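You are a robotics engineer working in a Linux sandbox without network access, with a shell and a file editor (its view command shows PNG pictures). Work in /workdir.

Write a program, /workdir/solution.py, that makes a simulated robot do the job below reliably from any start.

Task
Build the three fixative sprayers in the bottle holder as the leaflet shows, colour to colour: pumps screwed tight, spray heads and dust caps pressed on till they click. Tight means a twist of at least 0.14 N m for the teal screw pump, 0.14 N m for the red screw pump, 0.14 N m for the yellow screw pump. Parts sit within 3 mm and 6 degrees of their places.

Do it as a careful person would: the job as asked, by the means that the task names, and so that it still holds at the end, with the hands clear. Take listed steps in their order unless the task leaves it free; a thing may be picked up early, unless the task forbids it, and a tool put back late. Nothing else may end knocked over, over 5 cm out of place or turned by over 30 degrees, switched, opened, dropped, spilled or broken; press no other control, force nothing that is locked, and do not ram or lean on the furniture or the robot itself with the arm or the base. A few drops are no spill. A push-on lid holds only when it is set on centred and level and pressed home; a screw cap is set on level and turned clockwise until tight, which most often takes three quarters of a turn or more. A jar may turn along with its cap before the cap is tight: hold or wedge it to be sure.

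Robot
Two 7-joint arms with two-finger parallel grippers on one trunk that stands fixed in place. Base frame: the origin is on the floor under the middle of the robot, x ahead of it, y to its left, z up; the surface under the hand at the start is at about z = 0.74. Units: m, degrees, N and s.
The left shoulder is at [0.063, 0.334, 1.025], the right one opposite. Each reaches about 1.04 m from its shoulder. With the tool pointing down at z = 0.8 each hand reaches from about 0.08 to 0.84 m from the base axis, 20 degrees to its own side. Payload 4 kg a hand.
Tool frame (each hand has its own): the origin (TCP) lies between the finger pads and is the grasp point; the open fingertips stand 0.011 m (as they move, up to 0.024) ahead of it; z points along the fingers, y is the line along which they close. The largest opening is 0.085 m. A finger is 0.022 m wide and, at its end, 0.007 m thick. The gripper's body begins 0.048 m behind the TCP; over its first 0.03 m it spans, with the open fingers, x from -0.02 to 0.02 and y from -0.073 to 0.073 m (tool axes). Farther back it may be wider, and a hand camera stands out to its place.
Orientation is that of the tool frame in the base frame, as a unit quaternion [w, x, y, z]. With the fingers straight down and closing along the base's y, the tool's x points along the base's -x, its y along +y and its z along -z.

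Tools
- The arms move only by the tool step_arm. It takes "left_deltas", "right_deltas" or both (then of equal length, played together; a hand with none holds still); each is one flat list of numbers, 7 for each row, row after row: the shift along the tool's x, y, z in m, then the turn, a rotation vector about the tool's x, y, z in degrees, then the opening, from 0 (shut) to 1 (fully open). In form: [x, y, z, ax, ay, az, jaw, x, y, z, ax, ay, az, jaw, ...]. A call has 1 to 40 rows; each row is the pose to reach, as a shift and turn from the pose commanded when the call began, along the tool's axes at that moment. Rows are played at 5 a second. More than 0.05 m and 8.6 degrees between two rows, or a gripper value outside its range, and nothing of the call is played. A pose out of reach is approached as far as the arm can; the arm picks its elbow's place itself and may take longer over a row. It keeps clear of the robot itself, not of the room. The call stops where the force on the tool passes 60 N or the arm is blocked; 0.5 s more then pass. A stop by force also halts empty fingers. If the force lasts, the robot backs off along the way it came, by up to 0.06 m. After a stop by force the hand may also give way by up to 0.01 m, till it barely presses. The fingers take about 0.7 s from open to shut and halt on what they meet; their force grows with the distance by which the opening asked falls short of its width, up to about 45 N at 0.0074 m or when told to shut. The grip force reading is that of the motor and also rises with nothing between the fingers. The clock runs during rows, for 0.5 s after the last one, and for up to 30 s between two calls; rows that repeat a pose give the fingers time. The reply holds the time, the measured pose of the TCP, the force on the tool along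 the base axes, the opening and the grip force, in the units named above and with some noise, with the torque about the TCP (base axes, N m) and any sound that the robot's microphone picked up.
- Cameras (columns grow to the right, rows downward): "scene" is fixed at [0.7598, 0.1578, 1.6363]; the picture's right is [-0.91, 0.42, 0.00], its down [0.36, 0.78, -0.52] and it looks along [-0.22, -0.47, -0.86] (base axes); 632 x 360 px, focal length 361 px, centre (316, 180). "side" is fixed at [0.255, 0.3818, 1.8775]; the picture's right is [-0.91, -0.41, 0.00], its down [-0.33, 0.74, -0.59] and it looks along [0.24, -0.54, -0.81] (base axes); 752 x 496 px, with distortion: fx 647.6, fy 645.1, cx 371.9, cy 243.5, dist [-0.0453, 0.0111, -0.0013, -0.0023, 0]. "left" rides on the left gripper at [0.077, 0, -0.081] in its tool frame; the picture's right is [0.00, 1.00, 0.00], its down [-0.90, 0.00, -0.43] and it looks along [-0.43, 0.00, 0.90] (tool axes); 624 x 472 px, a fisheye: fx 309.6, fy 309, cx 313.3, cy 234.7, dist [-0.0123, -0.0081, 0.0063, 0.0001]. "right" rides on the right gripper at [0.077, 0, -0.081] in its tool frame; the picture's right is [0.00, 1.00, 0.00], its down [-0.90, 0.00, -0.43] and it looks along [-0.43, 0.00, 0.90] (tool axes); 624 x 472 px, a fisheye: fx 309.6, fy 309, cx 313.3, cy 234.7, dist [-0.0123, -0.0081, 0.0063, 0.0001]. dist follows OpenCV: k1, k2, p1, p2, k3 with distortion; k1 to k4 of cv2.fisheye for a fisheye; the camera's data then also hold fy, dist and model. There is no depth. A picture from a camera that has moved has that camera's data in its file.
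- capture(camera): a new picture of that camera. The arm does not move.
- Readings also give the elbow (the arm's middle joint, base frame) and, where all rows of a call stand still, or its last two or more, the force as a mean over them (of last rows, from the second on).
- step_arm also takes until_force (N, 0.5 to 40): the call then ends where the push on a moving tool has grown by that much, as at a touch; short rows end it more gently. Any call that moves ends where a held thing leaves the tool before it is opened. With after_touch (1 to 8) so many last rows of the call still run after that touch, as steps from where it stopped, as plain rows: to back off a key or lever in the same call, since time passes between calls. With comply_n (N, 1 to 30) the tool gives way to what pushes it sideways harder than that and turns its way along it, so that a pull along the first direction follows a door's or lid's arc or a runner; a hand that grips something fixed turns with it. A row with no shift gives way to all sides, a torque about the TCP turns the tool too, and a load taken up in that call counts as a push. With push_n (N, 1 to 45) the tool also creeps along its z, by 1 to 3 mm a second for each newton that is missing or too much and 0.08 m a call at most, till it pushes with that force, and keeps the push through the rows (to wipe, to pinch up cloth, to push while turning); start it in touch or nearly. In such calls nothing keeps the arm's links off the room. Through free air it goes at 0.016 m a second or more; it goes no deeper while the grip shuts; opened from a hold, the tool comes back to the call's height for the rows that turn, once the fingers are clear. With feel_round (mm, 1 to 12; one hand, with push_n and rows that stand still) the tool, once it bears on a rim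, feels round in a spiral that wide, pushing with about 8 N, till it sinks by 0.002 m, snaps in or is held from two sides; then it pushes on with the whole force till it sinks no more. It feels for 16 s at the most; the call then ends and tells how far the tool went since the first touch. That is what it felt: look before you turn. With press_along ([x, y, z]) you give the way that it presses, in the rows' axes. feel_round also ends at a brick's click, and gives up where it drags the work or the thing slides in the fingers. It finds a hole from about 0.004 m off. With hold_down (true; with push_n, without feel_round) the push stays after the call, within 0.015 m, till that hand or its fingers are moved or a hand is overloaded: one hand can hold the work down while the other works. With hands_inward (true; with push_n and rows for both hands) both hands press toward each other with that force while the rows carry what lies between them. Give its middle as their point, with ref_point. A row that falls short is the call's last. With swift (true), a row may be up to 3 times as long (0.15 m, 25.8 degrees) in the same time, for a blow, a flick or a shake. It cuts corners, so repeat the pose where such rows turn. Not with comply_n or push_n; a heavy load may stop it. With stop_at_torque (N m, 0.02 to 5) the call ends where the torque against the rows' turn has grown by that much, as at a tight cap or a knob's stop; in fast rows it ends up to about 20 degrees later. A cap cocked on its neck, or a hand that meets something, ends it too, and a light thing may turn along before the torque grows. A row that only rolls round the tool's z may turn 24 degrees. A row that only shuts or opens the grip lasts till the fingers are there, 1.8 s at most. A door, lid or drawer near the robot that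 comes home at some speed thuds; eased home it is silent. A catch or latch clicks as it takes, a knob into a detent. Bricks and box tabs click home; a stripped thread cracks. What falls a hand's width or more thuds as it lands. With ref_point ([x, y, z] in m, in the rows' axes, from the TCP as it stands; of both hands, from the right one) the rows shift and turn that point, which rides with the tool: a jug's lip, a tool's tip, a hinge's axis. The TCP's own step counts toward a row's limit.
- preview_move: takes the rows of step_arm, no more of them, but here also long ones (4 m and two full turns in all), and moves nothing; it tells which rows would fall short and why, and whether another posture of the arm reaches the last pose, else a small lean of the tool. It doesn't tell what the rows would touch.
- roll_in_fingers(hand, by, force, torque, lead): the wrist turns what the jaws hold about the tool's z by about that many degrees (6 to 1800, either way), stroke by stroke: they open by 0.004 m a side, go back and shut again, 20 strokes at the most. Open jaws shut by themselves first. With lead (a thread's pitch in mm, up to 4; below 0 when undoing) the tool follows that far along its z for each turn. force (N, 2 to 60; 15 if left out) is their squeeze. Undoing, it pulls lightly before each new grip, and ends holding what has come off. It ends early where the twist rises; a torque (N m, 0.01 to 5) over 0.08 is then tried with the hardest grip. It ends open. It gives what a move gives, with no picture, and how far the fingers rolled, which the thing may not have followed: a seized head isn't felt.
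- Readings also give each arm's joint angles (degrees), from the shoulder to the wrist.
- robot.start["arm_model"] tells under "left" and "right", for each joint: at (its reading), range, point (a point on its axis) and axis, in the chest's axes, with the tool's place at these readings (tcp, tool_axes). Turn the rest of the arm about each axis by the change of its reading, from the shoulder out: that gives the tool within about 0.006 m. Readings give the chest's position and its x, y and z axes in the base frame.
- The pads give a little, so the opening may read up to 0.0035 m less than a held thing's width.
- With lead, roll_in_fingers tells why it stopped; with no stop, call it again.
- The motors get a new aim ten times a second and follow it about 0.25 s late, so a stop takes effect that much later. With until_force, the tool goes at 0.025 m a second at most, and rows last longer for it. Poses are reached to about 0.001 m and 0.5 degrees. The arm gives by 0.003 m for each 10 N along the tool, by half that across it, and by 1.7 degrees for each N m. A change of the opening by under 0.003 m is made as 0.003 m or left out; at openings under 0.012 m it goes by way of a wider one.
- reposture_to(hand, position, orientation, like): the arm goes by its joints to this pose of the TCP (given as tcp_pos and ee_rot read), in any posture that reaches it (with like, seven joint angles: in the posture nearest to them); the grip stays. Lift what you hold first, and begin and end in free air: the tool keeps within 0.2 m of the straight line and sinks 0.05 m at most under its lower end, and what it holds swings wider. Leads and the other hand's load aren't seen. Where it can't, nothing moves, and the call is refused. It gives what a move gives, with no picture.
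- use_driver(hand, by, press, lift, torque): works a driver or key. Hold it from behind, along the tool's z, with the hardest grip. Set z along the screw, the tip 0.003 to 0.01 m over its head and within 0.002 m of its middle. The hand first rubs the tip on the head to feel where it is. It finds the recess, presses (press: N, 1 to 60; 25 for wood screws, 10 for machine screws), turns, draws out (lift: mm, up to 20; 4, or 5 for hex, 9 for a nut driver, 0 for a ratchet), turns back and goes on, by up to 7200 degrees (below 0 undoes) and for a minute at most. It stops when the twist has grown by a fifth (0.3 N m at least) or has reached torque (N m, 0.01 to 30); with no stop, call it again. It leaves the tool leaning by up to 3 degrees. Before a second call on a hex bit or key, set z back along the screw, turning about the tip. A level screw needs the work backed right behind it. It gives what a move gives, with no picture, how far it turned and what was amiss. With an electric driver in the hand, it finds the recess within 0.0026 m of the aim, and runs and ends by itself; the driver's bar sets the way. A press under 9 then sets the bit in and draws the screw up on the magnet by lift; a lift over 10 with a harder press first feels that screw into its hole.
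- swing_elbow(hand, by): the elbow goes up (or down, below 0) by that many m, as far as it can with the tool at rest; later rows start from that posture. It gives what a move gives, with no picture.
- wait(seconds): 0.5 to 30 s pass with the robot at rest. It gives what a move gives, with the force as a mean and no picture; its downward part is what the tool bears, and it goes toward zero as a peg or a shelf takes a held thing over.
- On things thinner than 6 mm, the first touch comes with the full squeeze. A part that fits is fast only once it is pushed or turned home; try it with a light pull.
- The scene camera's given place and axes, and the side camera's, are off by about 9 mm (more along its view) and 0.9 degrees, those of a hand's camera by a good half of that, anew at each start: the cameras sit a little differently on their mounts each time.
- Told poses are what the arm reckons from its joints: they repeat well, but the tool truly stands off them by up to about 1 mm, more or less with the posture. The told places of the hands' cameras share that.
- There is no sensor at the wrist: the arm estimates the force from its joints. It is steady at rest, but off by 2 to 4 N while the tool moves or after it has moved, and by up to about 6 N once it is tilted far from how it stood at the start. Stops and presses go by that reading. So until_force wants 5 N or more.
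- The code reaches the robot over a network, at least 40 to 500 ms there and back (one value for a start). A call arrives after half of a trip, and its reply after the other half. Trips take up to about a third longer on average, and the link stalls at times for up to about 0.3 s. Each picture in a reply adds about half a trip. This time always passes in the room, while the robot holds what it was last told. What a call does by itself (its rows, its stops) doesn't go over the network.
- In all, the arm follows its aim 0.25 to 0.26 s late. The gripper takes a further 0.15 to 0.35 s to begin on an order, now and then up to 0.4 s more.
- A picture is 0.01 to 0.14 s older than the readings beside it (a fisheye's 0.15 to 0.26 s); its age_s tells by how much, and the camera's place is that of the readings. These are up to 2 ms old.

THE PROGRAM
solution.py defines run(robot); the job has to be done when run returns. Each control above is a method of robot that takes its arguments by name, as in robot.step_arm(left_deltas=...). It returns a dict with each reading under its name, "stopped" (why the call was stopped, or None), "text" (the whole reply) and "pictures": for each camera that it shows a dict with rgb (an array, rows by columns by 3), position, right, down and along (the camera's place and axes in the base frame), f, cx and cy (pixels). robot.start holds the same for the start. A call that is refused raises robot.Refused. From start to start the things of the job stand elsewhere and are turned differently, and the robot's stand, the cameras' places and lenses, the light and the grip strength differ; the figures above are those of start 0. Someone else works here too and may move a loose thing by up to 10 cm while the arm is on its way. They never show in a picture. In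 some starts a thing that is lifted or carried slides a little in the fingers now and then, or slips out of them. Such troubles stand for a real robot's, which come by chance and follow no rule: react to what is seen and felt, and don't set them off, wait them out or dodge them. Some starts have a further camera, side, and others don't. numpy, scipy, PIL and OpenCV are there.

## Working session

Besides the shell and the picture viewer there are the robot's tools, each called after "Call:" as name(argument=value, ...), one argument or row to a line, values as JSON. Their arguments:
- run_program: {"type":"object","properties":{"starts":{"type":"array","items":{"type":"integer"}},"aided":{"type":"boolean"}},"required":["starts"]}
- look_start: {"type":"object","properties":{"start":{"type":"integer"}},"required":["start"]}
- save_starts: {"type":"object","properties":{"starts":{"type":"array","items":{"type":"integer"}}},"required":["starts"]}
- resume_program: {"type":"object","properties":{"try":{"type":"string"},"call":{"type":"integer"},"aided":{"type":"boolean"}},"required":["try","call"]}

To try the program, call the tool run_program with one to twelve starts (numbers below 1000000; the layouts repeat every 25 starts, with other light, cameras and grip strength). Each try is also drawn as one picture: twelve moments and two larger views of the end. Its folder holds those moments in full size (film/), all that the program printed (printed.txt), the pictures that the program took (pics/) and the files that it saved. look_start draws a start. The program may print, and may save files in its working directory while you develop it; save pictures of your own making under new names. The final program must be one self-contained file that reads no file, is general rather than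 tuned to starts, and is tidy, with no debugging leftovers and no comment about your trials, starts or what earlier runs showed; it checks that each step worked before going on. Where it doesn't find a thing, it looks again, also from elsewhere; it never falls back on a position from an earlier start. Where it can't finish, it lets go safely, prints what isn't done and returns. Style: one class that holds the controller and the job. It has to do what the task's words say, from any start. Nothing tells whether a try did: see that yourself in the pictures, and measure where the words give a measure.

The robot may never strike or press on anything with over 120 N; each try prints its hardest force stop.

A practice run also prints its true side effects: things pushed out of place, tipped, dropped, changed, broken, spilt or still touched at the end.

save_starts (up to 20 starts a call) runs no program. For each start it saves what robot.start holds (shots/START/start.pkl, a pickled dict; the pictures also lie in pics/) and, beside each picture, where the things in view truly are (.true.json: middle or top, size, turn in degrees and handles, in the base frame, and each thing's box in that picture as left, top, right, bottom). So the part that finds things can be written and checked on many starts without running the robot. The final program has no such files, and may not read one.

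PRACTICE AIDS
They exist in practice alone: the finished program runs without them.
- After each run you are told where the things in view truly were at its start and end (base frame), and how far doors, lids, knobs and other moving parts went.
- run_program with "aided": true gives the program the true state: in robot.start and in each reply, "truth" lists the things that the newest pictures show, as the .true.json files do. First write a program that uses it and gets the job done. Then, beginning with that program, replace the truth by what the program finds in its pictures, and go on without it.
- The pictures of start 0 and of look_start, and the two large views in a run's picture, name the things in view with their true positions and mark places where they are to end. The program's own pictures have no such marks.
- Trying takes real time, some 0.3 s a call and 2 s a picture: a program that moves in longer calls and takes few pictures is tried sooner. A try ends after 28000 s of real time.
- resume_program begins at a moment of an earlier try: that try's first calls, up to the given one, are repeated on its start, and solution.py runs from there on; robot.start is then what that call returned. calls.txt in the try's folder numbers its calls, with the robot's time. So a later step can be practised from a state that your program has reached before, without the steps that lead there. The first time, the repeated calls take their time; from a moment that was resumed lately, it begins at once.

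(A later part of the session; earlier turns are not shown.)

```bash
cd /workdir && cat src/f_plan.py src/g_job.py src/z_run.py
```

```text
    # ------------------------------------------------------------------ planning

    @staticmethod
    def part_spheres(part):
        """Spheres along a part's axis that fill it: centres and radii."""
        heights, radii = np.array([(height, radius) for low, high, radius, _ in part.profile
                                   for height in np.arange(low + min(radius, high - low) / 2, high, 0.008)]).T
        return part.centre + heights[:, None] * part.axes[:, 2], radii

    @staticmethod
    def carried(part, place, turn):
        """A part that is given in a frame, as seen from outside that frame."""
        moved = copy(part)
        moved.centre, moved.axes = place + turn @ part.centre, turn @ part.axes
        return moved

    def in_tool(self, part, place, turn):
        return self.carried(part, -place @ turn, turn.T)

    def lack_of_height(self, places, turns, width):
        """By how much poses have to be raised to keep the fingertips off the table."""
        tips = places[..., 2] + self.finger_reach(width) * turns[..., 2, 2]
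        corners = tips - 0.011 * np.abs(turns[..., 2, 0]) - (width / 2 + 0.011) * np.abs(turns[..., 2, 1])
        return np.maximum(0, self.table + 0.003 - corners)

    def best_pose(self, places, turns, ways, width, solids, merit):
        """The best of several poses at which the hand opens or shuts on a width, or None if none will do.

        `ways` holds, per pose, the shifts from it that the hand has to pass on its way in and out.
        """
        passed, lean = places[:, None] + ways, angle_between(turns[..., 2], -UP)
        angles, slack = self.joints(passed, turns[:, None])
        slack = slack.min(axis=1)
        merit = merit + 2 * ramp(slack, 5, 30) - lean / 60 - np.abs(angles[:, 0, 6]) / 400
        usable = np.flatnonzero((slack > 5) & (lean < 72) & np.isfinite(merit))
        gaps = self.clearance(places[usable], turns[usable], width + 0.007, solids)
        rough = (merit[usable] + 5 * np.sqrt(ramp(gaps, 0, 0.016)))[gaps > 0.001]
        usable, best = usable[gaps > 0.001][np.argsort(-rough)[:25]], None
        for opening, worth in ((max(width + 0.018, 0.02), 1.0), (max(width + 0.007, 0.0125), 0.0)):
            gaps = self.clearance(passed[usable], turns[usable, None], opening, solids).min(axis=1)
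            for index, gap, score in zip(usable, gaps, merit[usable] + worth + 5 * np.sqrt(ramp(gaps, 0, 0.016))):
                if gap > 0.001 and (best is None or score > best.score):
                    best = SimpleNamespace(place=places[index], turn=turns[index], width=width, opening=opening,
                                           score=score, gap=gap)
        return best

    def best_grasp(self, part, tilt, hold):
        """The best way to take a part by a hold, with a given angle between the hand and the part's axis."""
        anchor, width, depth = hold
        spins = about(2, np.arange(0, 360, 7.5))
        turns = np.concatenate([part.axes @ spins @ about(1, signed) @ DOWN for signed in {tilt, -tilt}])
        turns = turns[turns[:, 2, 2] < -0.3]
        turns, aside = np.tile(turns, (3, 1, 1)), np.repeat([0.0, 0.004, -0.004], len(turns))
        # A small part is taken with the lower corner of leaning fingers.
        along_pad = aside - 0.009 * turns[:, 2, 0] * (part.kind in ('head', 'cap'))
        places = (part.centre + anchor * part.axes[:, 2] - along_pad[:, None] * turns[..., 0]
                  - (self.finger_reach(width) - depth) * turns[..., 2])
        lack = self.lack_of_height(places, turns, width)
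        places, solids = places + lack[:, None] * UP, self.solids(without=[part], near=part.centre)
        ways = -np.linspace(0, self.standoff(part), 5)[:, None] * turns[:, None, :, 2]
        eyes = places + ways[:, -1] + turns @ CAMERA_IN_TOOL
        sight = part.centre + np.linspace(0.15, 1, 12)[:, None] * (eyes[:, None] - part.centre)
        merit = -3.0 * (self.distance(sight, solids, 0.01).min(axis=1) < 0.006)
        merit -= 2 * ramp(angle_between(eyes - part.centre, UP), 35, 65) + 200 * np.abs(aside)
        merit -= 3 * np.abs(turns[:, 2, 1]) + 0.7 * HOLDS[part.kind].index(hold) ** 0.5
        merit[(lack > 0.5 * depth) | (np.abs(along_pad) > 0.008)] = -np.inf
        solids += [solid for solid in self.part_solids(part) if 2 * solid[2][0] > width + 0.002]
        return self.best_pose(places, turns, ways, width, solids, merit)

    @staticmethod
    def standoff(part):
        """How far back along the fingers the hand waits and looks before it takes a part."""
        return 0.08 if part.kind == 'bottle' else 0.06

    def best_placing(self, held, width, targets):
        """The best way to bring a part that is held (given in the tool's frame) to one of some poses."""
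        placings = []
        for target in targets:
            turns = target.axes @ about(2, np.arange(0, 360, 15)) @ frame_along(held.axes[:, 2]).T
            turns = turns[np.abs(turns[:, 2, 1]) < 0.15]
            places = target.centre - turns @ held.centre
            lack, shares = self.lack_of_height(places, turns, width), np.linspace(0, 1, 4)[:, None]
            ways = np.concatenate([shares * (HOVER[held.kind] * UP + 0 * places[:, None]),
                                   -shares * self.standoff(held) * turns[:, None, :, 2]], axis=1)
            own = [self.parts.get((held.kind, held.colour))]
            own += [self.sprayers.get(held.colour)] * bool(target.centre[2] > self.table + 0.1)
            placing = self.best_pose(places + lack[:, None] * UP, turns, ways, width,
                                     self.solids(without=own, near=target.centre),
                                     np.where(lack > 0.012, -np.inf, -200 * lack))
            if placing:
                placing.target = target
                placings.append(placing)
        return max(placings, key=lambda placing: placing.score, default=None)

    def rests(self, part):
        """Poses on the open table for a part, in groups: upright, lying, upside down."""
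        points = np.dstack([self.grid, np.full(self.grid.shape[:2], self.table + 0.02)])[::5, ::5].reshape(-1, 3)
        points = points[((points[:, :2] > self.region[0]) & (points[:, :2] < self.region[1])).all(axis=1)]
        solids = self.solids(without=[self.parts.get((part.kind, part.colour))])
        reach = np.linalg.norm((points - self.shoulder)[:, :2], axis=1)
        score = self.distance(points, solids, 0.085) - 0.3 * np.maximum(0, np.abs(reach - 0.54) - 0.07)
        score -= 0.05 * np.linalg.norm(points - self.holder.centre, axis=1)
        upright, lying, inverted = [], [], []
        for _ in range(2):
            floor = points[score.argmax()] - 0.02 * UP
            score[np.linalg.norm(points - floor, axis=1) < 0.1] = -np.inf
            inward = unit((self.shoulder - floor) * [1, 1, 0])
            for axis in about(2, [-90, -45, 0, 45, 90]) @ inward:
                lying.append(self.part(part.kind, part.colour, floor + HOLDS[part.kind][0][1] / 2 * UP, axis))
            if part.kind != 'pump':
                upright.append(self.part(part.kind, part.colour, floor - part.profile[0][0] * UP, UP))
            if part.kind in ('head', 'cap'):
                inverted.append(self.part(part.kind, part.colour, floor + part.profile[-1][1] * UP, -UP))
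        return [[rest for rest in group if self.distance(self.part_spheres(rest)[0], solids).min() > 0.03]
                for group in (upright, lying, inverted)]

    def plan(self, part, to_sprayer=True):
        """A grasp that takes a part straight into its sprayer; failing that, one that gives it a better rest."""
        kind, grasps, options = part.kind, {}, []
        stages = [(FITTING_TILTS[kind], HOLDS[kind][:1], [self.seat(kind, part.colour)] if to_sprayer else [])]
        stages += [(TILTS, HOLDS[kind], targets) for targets in self.rests(part)]
        for stage, (tilts, holds, targets) in enumerate(stages):
            for tilt in tilts if targets else ():
                for hold in holds:
                    if (tilt, hold) not in grasps:
                        grasps[tilt, hold] = self.best_grasp(part, tilt, hold)
                grasp = max(filter(None, (grasps[tilt, hold] for hold in holds)), key=lambda g: g.score, default=None)
                placing = grasp and self.best_placing(self.in_tool(part, grasp.place, grasp.turn), grasp.width, targets)
                if placing:
                    options.append((grasp.score + 0.3 * placing.score - 3 * stage, stage == 0, grasp))
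            if any(grasp.gap > 0.005 for *_, grasp in options):
                break
        if not options:
            return None
        _, direct, grasp = max(options, key=lambda option: option[0])
        grasp.direct = direct
        return grasp

    # ------------------------------------------------------------------ looking round

    def look_from(self, place, turn):
        """A list with the picture from a pose; empty if the hand cannot go there."""
        pose = self.within_reach(place, turn, 0.0)
        roomy = self.clearance(*pose, FULL_OPENING, self.solids(), self.held) > 0.03
        self.opening = self.opening if self.held else FULL_OPENING
        return [self.look()] if roomy and self.joints(*pose)[1] > 5 and self.travel(*pose) else []

    def look_at(self, target, distance, yaw, tilt):
        turn = about(2, yaw) @ about(1, -tilt) @ DOWN
        return self.look_from(target - turn @ (CAMERA_IN_TOOL + distance * CAMERA_AIM), turn)

    def survey(self, shift=(0.0, 0.0, 0.0)):
        return [view for x, y, yaw, tilt in SURVEY
                for view in self.look_from(np.array([x, y, self.table + 0.28]) + shift,
                                           about(2, yaw) @ about(1, -tilt) @ DOWN)]

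    def explore(self):
        """Finds the holder, calibrates the camera on it, and then finds everything else."""
        views = self.survey()
        self.holder = self.find_holder(views)
        if self.holder is None:
            views += self.survey((-0.05, 0.1, 0.0))
            self.holder = self.find_holder(views)
        if self.holder is None:
            raise RuntimeError('the bottle holder was not found')
        for yaw, tilt in ((270, 20), (180, -25), (90, 20), (90, -35)):
            views += self.look_at(self.holder.centre, 0.3, yaw, tilt)
        self.calibrate(views)
        self.stand, self.leaflet = self.find_stand(views), self.find_leaflet(views)
        self.find_clutter(views)
        self.find_parts(views, [(kind, colour) for kind in PROFILES for colour in range(3)])
        places = np.array([thing.centre[:2] for thing in (self.holder, *self.parts.values())])
        self.region = places.min(axis=0) - 0.01, places.max(axis=0) + 0.01

    def search(self, key):
        """Looks for a part that is not where it was: round that place first, then over the whole table."""
        near, views = self.lost_at.get(key), []
        if near is not None:
            near = np.array([*near[:2], self.table + 0.02])
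            for yaw, tilt in ((90, 5), (180, -20), (270, 5), (135, 25), (225, 25)):
                views += self.look_at(near, 0.3, yaw, tilt)
            self.find_parts(views, [key], toppled=True)
        for shift in ((0.0, 0.0, 0.0), (-0.07, -0.12, -0.03)):
            if key not in self.parts:
                views += self.survey(shift)
                self.find_parts(views, [key], toppled=True)
        return key in self.parts

    def lose(self, key, place):
        """Forgets where a part is, and notes where to look for it."""
        self.parts.pop(key, None)
        self.lost_at[key] = place

    # ------------------------------------------------------------------ taking and putting down

    def confirm(self, part, view):
        """A loose part's pose from a fresh picture, or None if it is no longer there."""
        seen = copy(part)
        sway = (0.01, 0.01, 0.01) if abs(part.axes[2, 2]) > 0.99 else (2, 2, 6)
        self.fit(seen, [view], (0.004, 0.004, 0.0003, *sway), reaches=(12, 6, 3, 2))
        return seen if seen.match > 0.8 * LEAST_MATCH[part.kind] else None

    def take(self, key, grasp):
        """Goes to a part, checks its place, grips it and lifts it. True if it is in the hand."""
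        part = self.parts[key]
        self.opening = grasp.opening
        if not self.travel(grasp.place - self.standoff(part) * grasp.turn[:, 2], grasp.turn):
            return False
        view = self.look()
        seen = self.confirm(part, view)
        if seen is None:
            self.lose(key, part.centre)
            self.find_parts([view], [key])
            return False
        self.parts[key], change = seen, seen.axes @ part.axes.T
        place, turn = seen.centre + change @ (grasp.place - part.centre), change @ grasp.turn
        if np.linalg.norm(place - grasp.place) > max(0.003, 0.5 * grasp.gap):
            return False
        if self.ease_to(place, turn):
            self.grip(grasp.width - (0.0055 if grasp.width > 0.03 else 0.008))
            if abs(self.width() - grasp.width) < 0.0025:
                self.held = self.in_tool(seen, *self.pose())
                self.held.centre[1], self.held.width = 0.0, self.width()
                self.held.axes = frame_along(unit(self.held.axes[:, 2] * [1, 0, 1]))
                self.lose(key, seen.centre)
                self.move(self.pose()[0] + 0.006 * UP, stride=0.003)
                self.back_away()
                return self.still_held()
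            self.grip(grasp.opening)
        self.move(place - self.standoff(part) * turn[:, 2], turn)
        self.lose(key, seen.centre)
        return False

    def still_held(self):
        """Whether the part is still between the fingers; if not, it is noted as lost below the hand."""
        if self.held and ('left the tool' in self.state['text'] or abs(self.width() - self.held.width) > 0.003):
            self.lose((self.held.kind, self.held.colour), self.pose()[0])
            self.held = None
        return self.held is not None

    def measure_hold(self, view):
        """Finds how the held part sits in the fingers, and hides it in the picture. Gives how far it slid."""
        place, turn = self.pose()
        seen, close = self.carried(self.held, place, turn), copy(view)
        close.free = view.lit
        small = seen.kind in ('head', 'cap')
        spread = (0.003, 0.0003, 0.0003, 0.3, 3, 0.3) if small else (0.003, 0.0003, 0.005, 0.5, 8, 0.5)
        self.fit(seen, [close], spread, turn, reaches=(16, 8, 4, 2))
        centres, radii = self.part_spheres(seen)
        self.cover(view, centres, 1.3 * radii + 0.001)
        before, self.held = self.held, self.in_tool(seen, place, turn)
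        return np.linalg.norm(self.held.centre - before.centre), angle_between(self.held.axes[:, 2], before.axes[:, 2])

    def pose_for(self, target, turn):
        """The pose nearest to a turn of the hand that has the held part at a target."""
        axis, wanted = turn @ self.held.axes[:, 2], target.axes[:, 2]
        turn = Rotation.from_rotvec(unit(np.cross(axis, wanted)) * angle_between(axis, wanted),
                                    degrees=True).as_matrix() @ turn
        return target.centre - turn @ self.held.centre, turn

    def release(self, opening):
        """Opens the fingers and draws them back along their own line."""
        standoff, self.held = self.standoff(self.held), None
        self.grip(opening)
        place, turn = self.pose()
        self.move(place - standoff * turn[:, 2], stride=0.012)

    def put_down(self):
        """Lays the held part on the open table."""
        placings = (self.best_placing(self.held, self.held.width, targets) for targets in self.rests(self.held))
        placing = next(filter(None, placings), None)
        if placing is None:
            raise RuntimeError('there is no room to put a part down')
        if not self.travel(placing.place + 0.05 * UP, placing.turn):
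            return self.still_held()
        self.move(placing.place - 0.003 * UP, placing.turn, stride=0.005, until_force=6)
        if self.still_held():
            self.parts[self.held.kind, self.held.colour] = placing.target
            self.release(placing.opening)

    # ------------------------------------------------------------------ building

    def see_sprayer(self, view, kind, colour, raised=0.0):
        """Fits a sprayer, built up to a part of the given kind, to a picture."""
        return self.fit(self.sprayer(kind, colour, raised), [view], (0.0015, 0.0015, 0.0002, 0.01, 0.01, 0.01),
                        reaches=(8, 4, 2))

    def insert(self):
        """Brings the held part into its sprayer and lets go of it. True if it got there."""
        kind, colour = self.held.kind, self.held.colour
        placing = self.best_placing(self.held, self.held.width, [self.seat(kind, colour)])
        if placing is None or not self.travel(placing.place + HOVER[kind] * UP, placing.turn):
            return False
        view = self.look()
        shift, turned = self.measure_hold(view)
        if kind != 'bottle':
            below = self.see_sprayer(view, self.sprayers[colour].kind, colour)
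        place, turn = self.pose_for(self.seat(kind, colour), placing.turn)
        self.move(place + (HOVER[kind] - 0.012) * UP, turn)
        touch = place + TOUCH[kind] * UP
        if kind in ('bottle', 'pump'):
            self.move(touch - 0.008 * UP, turn, stride=0.005, until_force=6)
            arrived = self.pose()[0][2] - touch[2] < 0.004
        else:
            arrived = self.ease_to(touch + 0.003 * UP, turn, 6)
            if arrived:
                self.clicked = False
                self.ease_off(self.bear_down(28, until_click=True, lowest=place[2] - 0.003))
        if not self.still_held():
            return False
        if not arrived:
            self.move(place + HOVER[kind] * UP, turn)
            return False
        self.release(placing.opening)
        self.sprayers[colour] = self.see_sprayer(self.look(), kind, colour, TOUCH[kind] * (kind == 'pump'))
        return True

    def screw(self, colour):
        """Runs a pump down its thread and tightens it. Pressing on it keeps the bottle from turning along."""
        home = self.seat('bottle', colour).centre
        home[2] = self.seat('pump', colour).centre[2] + COLLAR_TOP + self.finger_reach(STEP_WIDTH) + 0.001
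        wound = about(2, STROKE / 2 - self.joints(home, about(2, 180) @ DOWN)[0][6] + 180) @ DOWN
        self.opening, rest = STEP_WIDTH + 0.012, TOUCH['pump']
        if not self.travel(home + 0.04 * UP, wound):
            return False
        for stroke in range(7):
            self.ease_to(home + rest * UP, wound)
            self.grip(STEP_WIDTH - 0.008)
            if abs(self.width() - STEP_WIDTH) > 0.003:
                break
            hard, top = stroke >= 3, self.pose()[0][2]
            ahead = self.bear_down(40 if hard else 12)
            if hard:
                self.roll(STROKE / 3, 6, push_n=40, stop_at_torque=0.4)
            else:
                self.roll(STROKE / 2, push_n=12)
                self.roll(STROKE / 2, push_n=12)
            loaded = self.state['right_torque'][2]
            self.ease_off(ahead)
            rest = max(0.0, rest - (top - self.pose()[0][2]))
            self.grip(STEP_WIDTH + 0.012)
            if hard and loaded - self.state['right_torque'][2] > TIGHT:
                self.move(home + 0.05 * UP)
                self.sprayers[colour] = self.see_sprayer(self.look(), 'pump', colour)
                return True
            self.move(home + (rest + 0.005) * UP)
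            self.travel(home + (rest + 0.005) * UP, wound)
        self.grip(STEP_WIDTH + 0.012)
        self.move(home + 0.05 * UP)
        return False

    def press_from_above(self, kind, colour):
        """Presses a head or a cap home with the shut fingertips."""
        seat = self.seat(kind, colour)
        home = seat.centre + (seat.profile[-1][1] + self.finger_reach(0.0)) * UP
        turn, self.opening = about(2, 180) @ DOWN, 0.0
        if self.travel(home + 0.04 * UP, turn):
            self.move(home + (TOUCH[kind] + 0.004) * UP, turn, stride=0.005, until_force=6)
            self.ease_off(self.bear_down(46, until_click=True, lowest=home[2] - 0.004))
            self.move(home + 0.04 * UP, turn)
        return self.clicked

    def fit_part(self, key):
        """One try at getting a part into its sprayer. True when it is there and fast."""
        kind, colour = key
        if key not in self.parts and not self.search(key):
            return False
        grasp = self.plan(self.parts[key])
        if grasp is None or not self.take(key, grasp):
            return False
        if not (grasp.direct and self.insert()):
            if self.still_held():
                self.put_down()
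            return False
        if kind == 'pump':
            return self.screw(colour)
        return kind == 'bottle' or self.clicked or self.press_from_above(kind, colour)

    def build(self):
        self.park_other_arm()
        self.explore()
        for kind in PROFILES:
            for colour in range(3):
                for _ in range(6):
                    if self.fit_part((kind, colour)):
                        self.done.add((kind, colour))
                        break
                else:
                    raise RuntimeError(f'{kind} {colour}')

    def run(self):
        try:
            self.build()
        except (RuntimeError, self.robot.Refused) as error:
            print('Stopped:', error)
        self.travel(self.shoulder + [0.42, 0.0, 0.03], about(2, 180) @ DOWN)


def run(robot):
    SprayerBuilder(robot).run()
```

```bash
cd /workdir && cat dev.py mk.py x_nohold.py off.py pv.py ed.py; ls runs; ls runs/020_start5 runs/020_start5/* | head -60
```

```text
# ======================= development harness
import pickle as _pk, time as _time, traceback as _tb
np.set_printoptions(precision=4,suppress=True,linewidth=250)
_NAME={'bottle':'small %s bottle','pump':'%s screw pump','head':'%s spray head','cap':'%s dust cap'}
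_F=open('dev.txt','w',buffering=1); _TH={}; _PICS=[]; _DEPTH=[0]; _N=[0]; _B=[None]
def _p(*a): print('  '*_DEPTH[0]+' '.join(str(x) for x in a),file=_F)
class _Proxy:
    def __init__(s,r): s._r=r; s.start=r.start; s.Refused=r.Refused
    def __getattr__(s,n):
        f=getattr(s._r,n)
        def g(**k):
            r=f(**k); _N[0]+=1
            for t in r.get('truth') or []: _TH[t['name']]=t
            if n=='capture':
                b=_B[0]; p=dict(r['pictures'][k['camera']]); p['rgb']=cv2.imencode('.png',p['rgb'])[1]
                p.update(read={a:v for a,v in b.state.items() if a!='pictures'},truth=r.get('truth'),call=_N[0],held=copy(b.held),mount=b.mount.copy()); _PICS.append(p)
                _p(f'#{_N[0]} PIC {len(_PICS)-1}')
            else:
                h='left' if 'left_deltas' in k else 'right'
                ex=[l for l in r['text'].split('\n') if not l.startswith(('clock','left_','right_','chest','left joints','right joints'))]
                o={a:v for a,v in k.items() if not a.endswith('deltas') and a not in('position','orientation','like','hand')}
                _p(f'#{_N[0]}',n[:4],len(k.get(h+'_deltas',[]))//7,o or '',r['clock'],r[h+'_tcp_pos'],'F',r[h+'_wrist_force'],'Tz',r[h+'_torque'][2],'w',r[h+'_width'],'q',[round(a) for a in r[h+'_joint angles']],(r['stopped'] or '')[:75],[e[:110] for e in ex if not e.startswith('stopped')] or '')
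            return r
        return g
def _tc(p): return p.centre+p.axes[:,2]*{'bottle':0.0005,'pump':-0.03075}.get(p.kind,0)
def _err(p):
    t=_TH.get(_NAME[p.kind]%COLOURS[p.colour])
    s=f'{p.kind}{p.colour} {p.centre} ax {p.axes[:,2].round(2)} m {p.match:.2f}'
    return s+(f" | err {((_tc(p)-t['centre'])*1000).round(1)} tilt {angle_between(p.axes[:,2],UP):.0f}/{t['tilt']}" if t else '')
def _short(x):
    if isinstance(x,SimpleNamespace):
        if hasattr(x,'profile'): return _err(x)
        if hasattr(x,'gap'): return f"pose {x.place} z {x.turn[:,2].round(2)} x {x.turn[:,0].round(2)} w {x.width:.3f} open {x.opening:.3f} gap {x.gap:.3f} {getattr(x,'direct','')}"
        return '.'
    if isinstance(x,np.ndarray): return x.round(4) if x.ndim==1 else '.'
    if isinstance(x,list): return f'[{len(x)}]'
    return x
def _wrap(n,after=None):
    f=getattr(SprayerBuilder,n)
    def g(self,*a,**k):
        _p('>'+n,*[_short(x) for x in a if n not in('take',)]); _DEPTH[0]+=1
        try: r=f(self,*a,**k)
        finally: _DEPTH[0]-=1
        _p('<'+n,_short(r),after(self,a,r) if after else ''); return r
    setattr(SprayerBuilder,n,g)
def _stack(b,a,r):
    c=COLOURS[r.colour]; return f'socket off {((r.centre-b.seat("bottle",r.colour).centre)*1000).round(1)} '+' '.join(f"{k[0]}{(np.array(_TH[_NAME[k]%c]['centre'])*1000).round().astype(int)}t{_TH[_NAME[k]%c]['tilt']}" for k in PROFILES if _NAME[k]%c in _TH and list(PROFILES).index(k)<=list(PROFILES).index(r.kind))
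for _n in 'fit_part search plan take confirm put_down insert screw press_from_above bear_down inspect clear_around check_part'.split():
    if hasattr(SprayerBuilder,_n): _wrap(_n)
_wrap('explore',lambda b,a,r:f'mount {b.mount} holder {b.holder.centre} {b.holder.slots}\n'+'\n'.join(_err(p) for p in b.parts.values()))
_wrap('find_parts',lambda b,a,r:[_err(b.parts[k]) for k in a[1] if k in b.parts] if len(a[1])<4 else '')
_wrap('measure_hold',lambda b,a,r:f'{b.held.centre} {b.held.axes[:,2].round(3)} '+_err(b.carried(b.held,*b.pose())) if b.held else '')
_wrap('see_sprayer',_stack)
def run(robot):
    t0=_time.time(); b=_B[0]=SprayerBuilder(_Proxy(robot))
    try: b.run()
    except Exception: _p(_tb.format_exc()); print(_tb.format_exc()[-600:])
    _pk.dump(_PICS,open('pics.pkl','wb'))
    print('calls',_N[0],'pics',len(_PICS),'clock',b.state['clock'],'real',round(_time.time()-t0),'done',len(b.done))
import glob,sys
s=''.join(open(f).read() for f in sorted(glob.glob('/workdir/src/[a-z]_*.py')))
if 'final' not in sys.argv:
    s+=open('/workdir/dev.py').read()
    for f in sys.argv[1:]: s+=open(f).read()
open('/workdir/solution.py','w').write(s); compile(s,'s','exec'); print(len(s.split('\n')),'lines')

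_mh=SprayerBuilder.measure_hold
def _m(self,view):
    h=self.held; _p('EXPECT',h.centre,h.axes[:,2].round(3),_err(self.carried(h,*self.pose()))); r=_mh(self,view); self.held=h; return r
SprayerBuilder.measure_hold=_m
"""offline harness"""
import pickle,glob,numpy as np,cv2,time,os,sys
np.set_printoptions(precision=3,suppress=True,linewidth=200)
src=''.join(open(f).read() for f in sorted(glob.glob('/workdir/src/[a-y]_*.py')))
open('/workdir/core.py','w').write(src)
from core import *
def q2R(q): return Rotation.from_quat([q[1],q[2],q[3],q[0]]).as_matrix()
class Fake:
    def __init__(s,n): s.start=pickle.load(open(f'/workdir/shots/{n%25}/start.pkl','rb'))
def mkview(b,p):
    r=p['read']; return b.make_view(p,np.array(r['right_tcp_pos']),q2R(r['right_ee_rot']),r['right_width'])
def setup(run):
    L=pickle.load(open(run+'/log.pkl','rb')); b=SprayerBuilder(Fake(int(run.split('start')[-1])))
    th={t['name']:t for p in L for t in (p['truth'] or [])}
    return b,L,th
def draw(b,view,things,scale=2,im=None):
    if im is None: im=cv2.resize(view.rgb.clip(0,255).astype(np.uint8),None,fx=scale,fy=scale,interpolation=cv2.INTER_CUBIC)
    for t in things:
        if t is None: continue
        P=b.outline(t,view.origin)[0]
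        for u,v in (b.project(view,P)+.5)*scale-.5:
            if 0<u<im.shape[1] and 0<v<im.shape[0]: cv2.circle(im,(int(round(u)),int(round(v))),1 if scale>2 else 0,(255,0,255) if scale>2 else (0,0,255),-1)
    return im
def save(f,im): cv2.imwrite(f,np.ascontiguousarray(np.clip(im,0,255).astype(np.uint8)[...,::-1]))
def M(ims,cols):
    ims=list(ims)+[ims[0]*0]*(-len(ims)%cols)
    return np.vstack([np.hstack(ims[i:i+cols]) for i in range(0,len(ims),cols)])
NAME={'bottle':'small %s bottle','pump':'%s screw pump','head':'%s spray head','cap':'%s dust cap'}
ALL=[(k,c) for k in PROFILES for c in range(3)]
def tcentre(p): return p.centre+p.axes[:,2]*{'bottle':0.0005,'pump':-0.03075}.get(p.kind,0)
def world(run):
    b,L,th=setup(run); V=[mkview(b,p) for p in L]
    b.holder=b.find_holder(V[:9]); b.calibrate(V); b.stand=b.find_stand(V); b.leaflet=b.find_leaflet(V); return b,V,th
RUNS=sorted(glob.glob('runs/018_*'),key=lambda r:int(r.split('start')[1]))
"""pv.py run idx... : montage of pictures with held outline"""
from off import *
def load(run):
    P=pickle.load(open(f'runs/{run}/pics.pkl','rb'))
    for p in P: p['rgb']=cv2.imdecode(p['rgb'],1)
    b=SprayerBuilder(Fake(int(run.split('start')[-1]))); mkview(b,P[0]); b.mount=P[-1]['mount']
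    return b,P
def pose(p): r=p['read']; return np.array(r['right_tcp_pos']),q2R(r['right_ee_rot'])
if __name__=='__main__':
    b,P=load(sys.argv[1]); ims=[]
    for i in sys.argv[2:]:
        p=P[int(i)]; v=mkview(b,p); im=draw(b,v,[b.carried(p['held'],*pose(p))] if p['held'] else [],1); cv2.putText(im,i,(5,20),0,.7,(255,255,255)); ims.append(im)
    save('m1.png',M(ims,min(3,len(ims))))
def sub(f,a,b,n=1):
    f=f if '/' in f else __import__('glob').glob(f'/workdir/src/{f}_*.py')[0]
    s=open(f).read(); assert s.count(a)>=1,(f,a); open(f,'w').write(s.replace(a,b) if n==0 else s.replace(a,b,n))
def cut(f,a,b,new):
    """replace from marker a up to (not including) marker b"""
    f=f if '/' in f else __import__('glob').glob(f'/workdir/src/{f}_*.py')[0]
    s=open(f).read(); i=s.index(a); j=s.index(b,i+1) if b else len(s); open(f,'w').write(s[:i]+new+s[j:])
003_start3
004_start4
005_start4
006_start4
007_start4
008_start4
009_start4
010_start4
011_start4
012_start4
013_start4
014_start4
015_start4
016_start4
017_start4
018_start0
018_start1
018_start10
018_start11
018_start2
018_start24
018_start3
018_start5
018_start6
018_start7
018_start8
018_start9
019_start5
020_start0
020_start2
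020_start5
020_start8
runs/020_start5/calls.txt
runs/020_start5/dev.txt
runs/020_start5/film.png
runs/020_start5/pics.pkl
runs/020_start5/printed.txt
runs/020_start5/solution.py

runs/020_start5:
calls.txt
dev.txt
film
film.png
pics
pics.pkl
printed.txt
solution.py

runs/020_start5/film:
00_0s.png
01_27s.png
02_59s.png
03_93s.png
04_119s.png
05_160s.png
06_208s.png
07_260s.png
08_325s.png
09_450s.png
10_560s.png
11_668s.png

runs/020_start5/pics:
000_left.json
000_left.png
000_right.json
000_right.png
000_scene.json
000_scene.png
000_side.json
000_side.png
004_right.json
004_right.png
006_right.json
006_right.png
009_right.json
009_right.png
011_right.json
011_right.png
014_right.json
014_right.png
016_right.json
016_right.png
019_right.json
019_right.png
021_right.json
021_right.png
024_right.json
024_right.png
026_right.json
026_right.png
```

View /workdir/start0/pics/000_side.png

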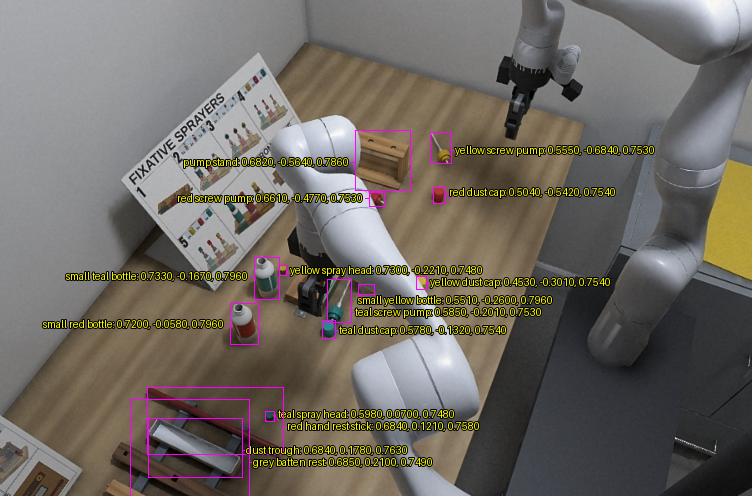

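```bash
cd /workdir && grep -n -E "EXPECT|<measure_hold|PIC" runs/020_start5/dev.txt | cut -c1-220 | tail -50; grep -n -E "EXPECT" -B2 runs/020_start{0,2,8}/dev.txt | grep -E "PIC|EXPECT" | cut -c1-220
```

```text
68:    #41 PIC 15
78:    #43 PIC 16
89:    #50 PIC 17
90:    EXPECT [-0.0041  0.      0.0294] [ 0.254  0.    -0.967] bottle1 [ 0.5992 -0.2913  0.8518] ax [0.   0.01 1.  ] m 0.71 | err [ 0.2 -0.3 -2.7] tilt 0/0
92:    <measure_hold (np.float64(0.0007027721702230392), np.float64(0.421552784688815)) [-0.0037  0.0006  0.0294] [ 0.257  0.007 -0.966] bottle1 [ 0.5998 -0.2917  0.8519] ax [0.01 0.   1.  ] m 0.58 | err [ 0.8 -0.7 -2.6]
97:    #55 PIC 18
107:    #57 PIC 19
118:    #64 PIC 20
119:    EXPECT [-0.0001  0.      0.0295] [ 0.001  0.    -1.   ] bottle2 [ 0.5992 -0.3762  0.8497] ax [ 0.   -0.01  1.  ] m 0.80 | err [ 0.2 -1.2 -1.8] tilt 0/1
121:    <measure_hold (np.float64(0.00023921272752276703), np.float64(0.7783815780340373)) [-0.0001 -0.      0.0293] [ 0.012  0.008 -1.   ] bottle2 [ 0.5992 -0.3761  0.8499] ax [ 0.01 -0.02  1.  ] m 0.55 | err [ 0.2 -1.1
126:    #69 PIC 21
136:    #71 PIC 22
158:    #83 PIC 23
169:    #90 PIC 24
170:    EXPECT [0.0002 0.     0.0173] [-0.94   0.    -0.341] pump0 [ 0.6012 -0.2064  0.9675] ax [ 0. -0.  1.] m 0.92 | err [-0.9  0.7  0.8] tilt 0/3
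172:    <measure_hold (np.float64(0.004682713123364396), np.float64(3.165596535877266)) [-0.0019  0.0001  0.0215] [-0.925  0.038 -0.377] pump0 [ 0.6046 -0.2097  0.9681] ax [0.   0.05 1.  ] m 0.27 | err [ 2.5 -4.3  1.4] t
179:    #95 PIC 25
264:    #168 PIC 26
274:    #170 PIC 27
285:    #177 PIC 28
286:    EXPECT [0.0004 0.     0.0182] [-0.907  0.    -0.421] pump1 [ 0.6006 -0.2904  0.9672] ax [-0.  0.  1.] m 0.89 | err [-0.4 -0.5 -1.6] tilt 0/3
288:    <measure_hold (np.float64(0.0014250347041229185), np.float64(2.0572345728247647)) [-0.0009 -0.0007  0.0184] [-0.892  0.    -0.453] pump1 [ 0.6012 -0.2896  0.9682] ax [-0.   -0.03  1.  ] m 0.57 | err [ 0.3  1.3 -0
308:    #187 PIC 29
320:    #195 PIC 30
321:    EXPECT [0.0002 0.     0.0175] [-0.905 -0.    -0.425] pump1 [ 0.6008 -0.2909  0.9675] ax [-0.01  0.    1.  ] m 0.94 | err [ 0.  -0.9 -0.2] tilt 0/0
323:    <measure_hold (np.float64(0.0026940046599241425), np.float64(0.15354906932979642)) [-0.0003 -0.0003  0.0201] [-0.904 -0.    -0.427] pump1 [ 0.6011 -0.2883  0.9669] ax [-0.01 -0.    1.  ] m 0.57 | err [ 0.3  1.8 -
330:    #200 PIC 31
425:    #279 PIC 32
427:    #281 PIC 33
429:    #283 PIC 34
431:    #285 PIC 35
433:    #287 PIC 36
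437:    #289 PIC 37
439:    #291 PIC 38
441:    #293 PIC 39
443:    #295 PIC 40
445:    #297 PIC 41
447:    #299 PIC 42
449:    #301 PIC 43
451:    #303 PIC 44
453:    #305 PIC 45
458:    #308 PIC 46
460:    #310 PIC 47
462:    #312 PIC 48
464:    #314 PIC 49
466:    #316 PIC 50
468:    #318 PIC 51
470:    #320 PIC 52
472:    #322 PIC 53
474:    #324 PIC 54
runs/020_start0/dev.txt-60-    #36 PIC 14
runs/020_start0/dev.txt:61:    EXPECT [-0.005   0.      0.0284] [ 0.258 -0.    -0.966] bottle0 [ 0.6487 -0.2052  0.853 ] ax [ 0. -0.  1.] m 0.70 | err [-0.3 -0.2 -0.5] tilt 0/0
runs/020_start0/dev.txt-89-    #50 PIC 17
runs/020_start0/dev.txt:90:    EXPECT [-0.0053  0.      0.0297] [ 0.256 -0.    -0.967] bottle1 [ 0.6486 -0.2891  0.8531] ax [-0.  0.  1.] m 0.68 | err [-0.4 -0.1 -1.4] tilt 0/1
runs/020_start0/dev.txt-118-    #64 PIC 20
runs/020_start0/dev.txt:119:    EXPECT [-0.0003  0.      0.0293] [-0.002  0.    -1.   ] bottle2 [ 0.649  -0.3736  0.852 ] ax [ 0. -0.  1.] m 0.76 | err [-0.  -0.6 -0.5] tilt 0/0
runs/020_start0/dev.txt-170-    #91 PIC 24
runs/020_start0/dev.txt:171:    EXPECT [0.0005 0.     0.0182] [-0.94   0.    -0.341] pump0 [ 0.6496 -0.2042  0.9681] ax [ 0. -0.  1.] m 0.88 | err [ 1.5 -0.1  2.3] tilt 0/1
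runs/020_start0/dev.txt-204-    #108 PIC 26
runs/020_start0/dev.txt:205:    EXPECT [0.0003 0.     0.0185] [-0.941  0.    -0.338] pump0 [ 0.6493 -0.2036  0.9677] ax [-0.  0.  1.] m 0.90 | err [ 1.3 -0.7  2. ] tilt 0/1
runs/020_start0/dev.txt-326-    #201 PIC 30
runs/020_start0/dev.txt:327:    EXPECT [-0.0006  0.      0.0186] [-0.822 -0.    -0.569] pump1 [ 0.6501 -0.2901  0.9681] ax [ 0. -0.  1.] m 0.96 | err [ 1.  -0.1  1.4] tilt 0/1
runs/020_start2/dev.txt-60-    #36 PIC 14
runs/020_start2/dev.txt:61:    EXPECT [0.0001 0.     0.0296] [ 0.002  0.    -1.   ] bottle0 [ 0.5993 -0.2039  0.8531] ax [-0. -0.  1.] m 0.72 | err [ 0.3  0.1 -0.4] tilt 0/0
runs/020_start2/dev.txt-89-    #50 PIC 17
runs/020_start2/dev.txt:90:    EXPECT [-0.0004  0.      0.0297] [ 0.001 -0.    -1.   ] bottle1 [ 0.5977 -0.2894  0.8535] ax [0. 0. 1.] m 0.78 | err [ 0.7  0.6 -0. ] tilt 0/0
runs/020_start2/dev.txt-118-    #64 PIC 20
runs/020_start2/dev.txt:119:    EXPECT [0.0001 0.     0.0296] [-0.002 -0.    -1.   ] bottle2 [ 0.6    -0.3738  0.8528] ax [-0.  0.  1.] m 0.78 | err [ 0.   0.2 -0.7] tilt 0/0
runs/020_start2/dev.txt-148-    #79 PIC 23
runs/020_start2/dev.txt:149:    EXPECT [-0.0045  0.      0.0213] [-0.941  0.    -0.338] pump0 [ 0.5994 -0.2033  0.9688] ax [-0. -0.  1.] m 0.92 | err [-0.5 -0.2  1. ] tilt 0/1
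runs/020_start8/dev.txt-60-    #36 PIC 14
runs/020_start8/dev.txt:61:    EXPECT [-0.0053  0.      0.0293] [ 0.257  0.    -0.966] bottle0 [ 0.5975 -0.2543  0.8516] ax [-0. -0.  1.] m 0.72 | err [-1.5 -0.3 -0.9] tilt 0/0
runs/020_start8/dev.txt-89-    #50 PIC 17
runs/020_start8/dev.txt:90:    EXPECT [-0.0003  0.      0.0299] [-0.002  0.    -1.   ] bottle1 [ 0.5983 -0.3398  0.8521] ax [-0. -0.  1.] m 0.71 | err [-1.7 -0.8 -0.4] tilt 0/0
runs/020_start8/dev.txt-118-    #64 PIC 20
runs/020_start8/dev.txt:119:    EXPECT [0.0002 0.     0.0294] [-0.004  0.    -1.   ] bottle2 [ 0.5991 -0.4251  0.8519] ax [-0. -0.  1.] m 0.77 | err [-0.9 -0.2 -0.6] tilt 0/0
runs/020_start8/dev.txt-169-    #90 PIC 24
runs/020_start8/dev.txt:170:    EXPECT [-0.0002  0.      0.0184] [-0.939 -0.    -0.344] pump0 [ 0.5989 -0.2556  0.9668] ax [0. 0. 1.] m 0.89 | err [-0.2 -0.6  0.1] tilt 0/1
```

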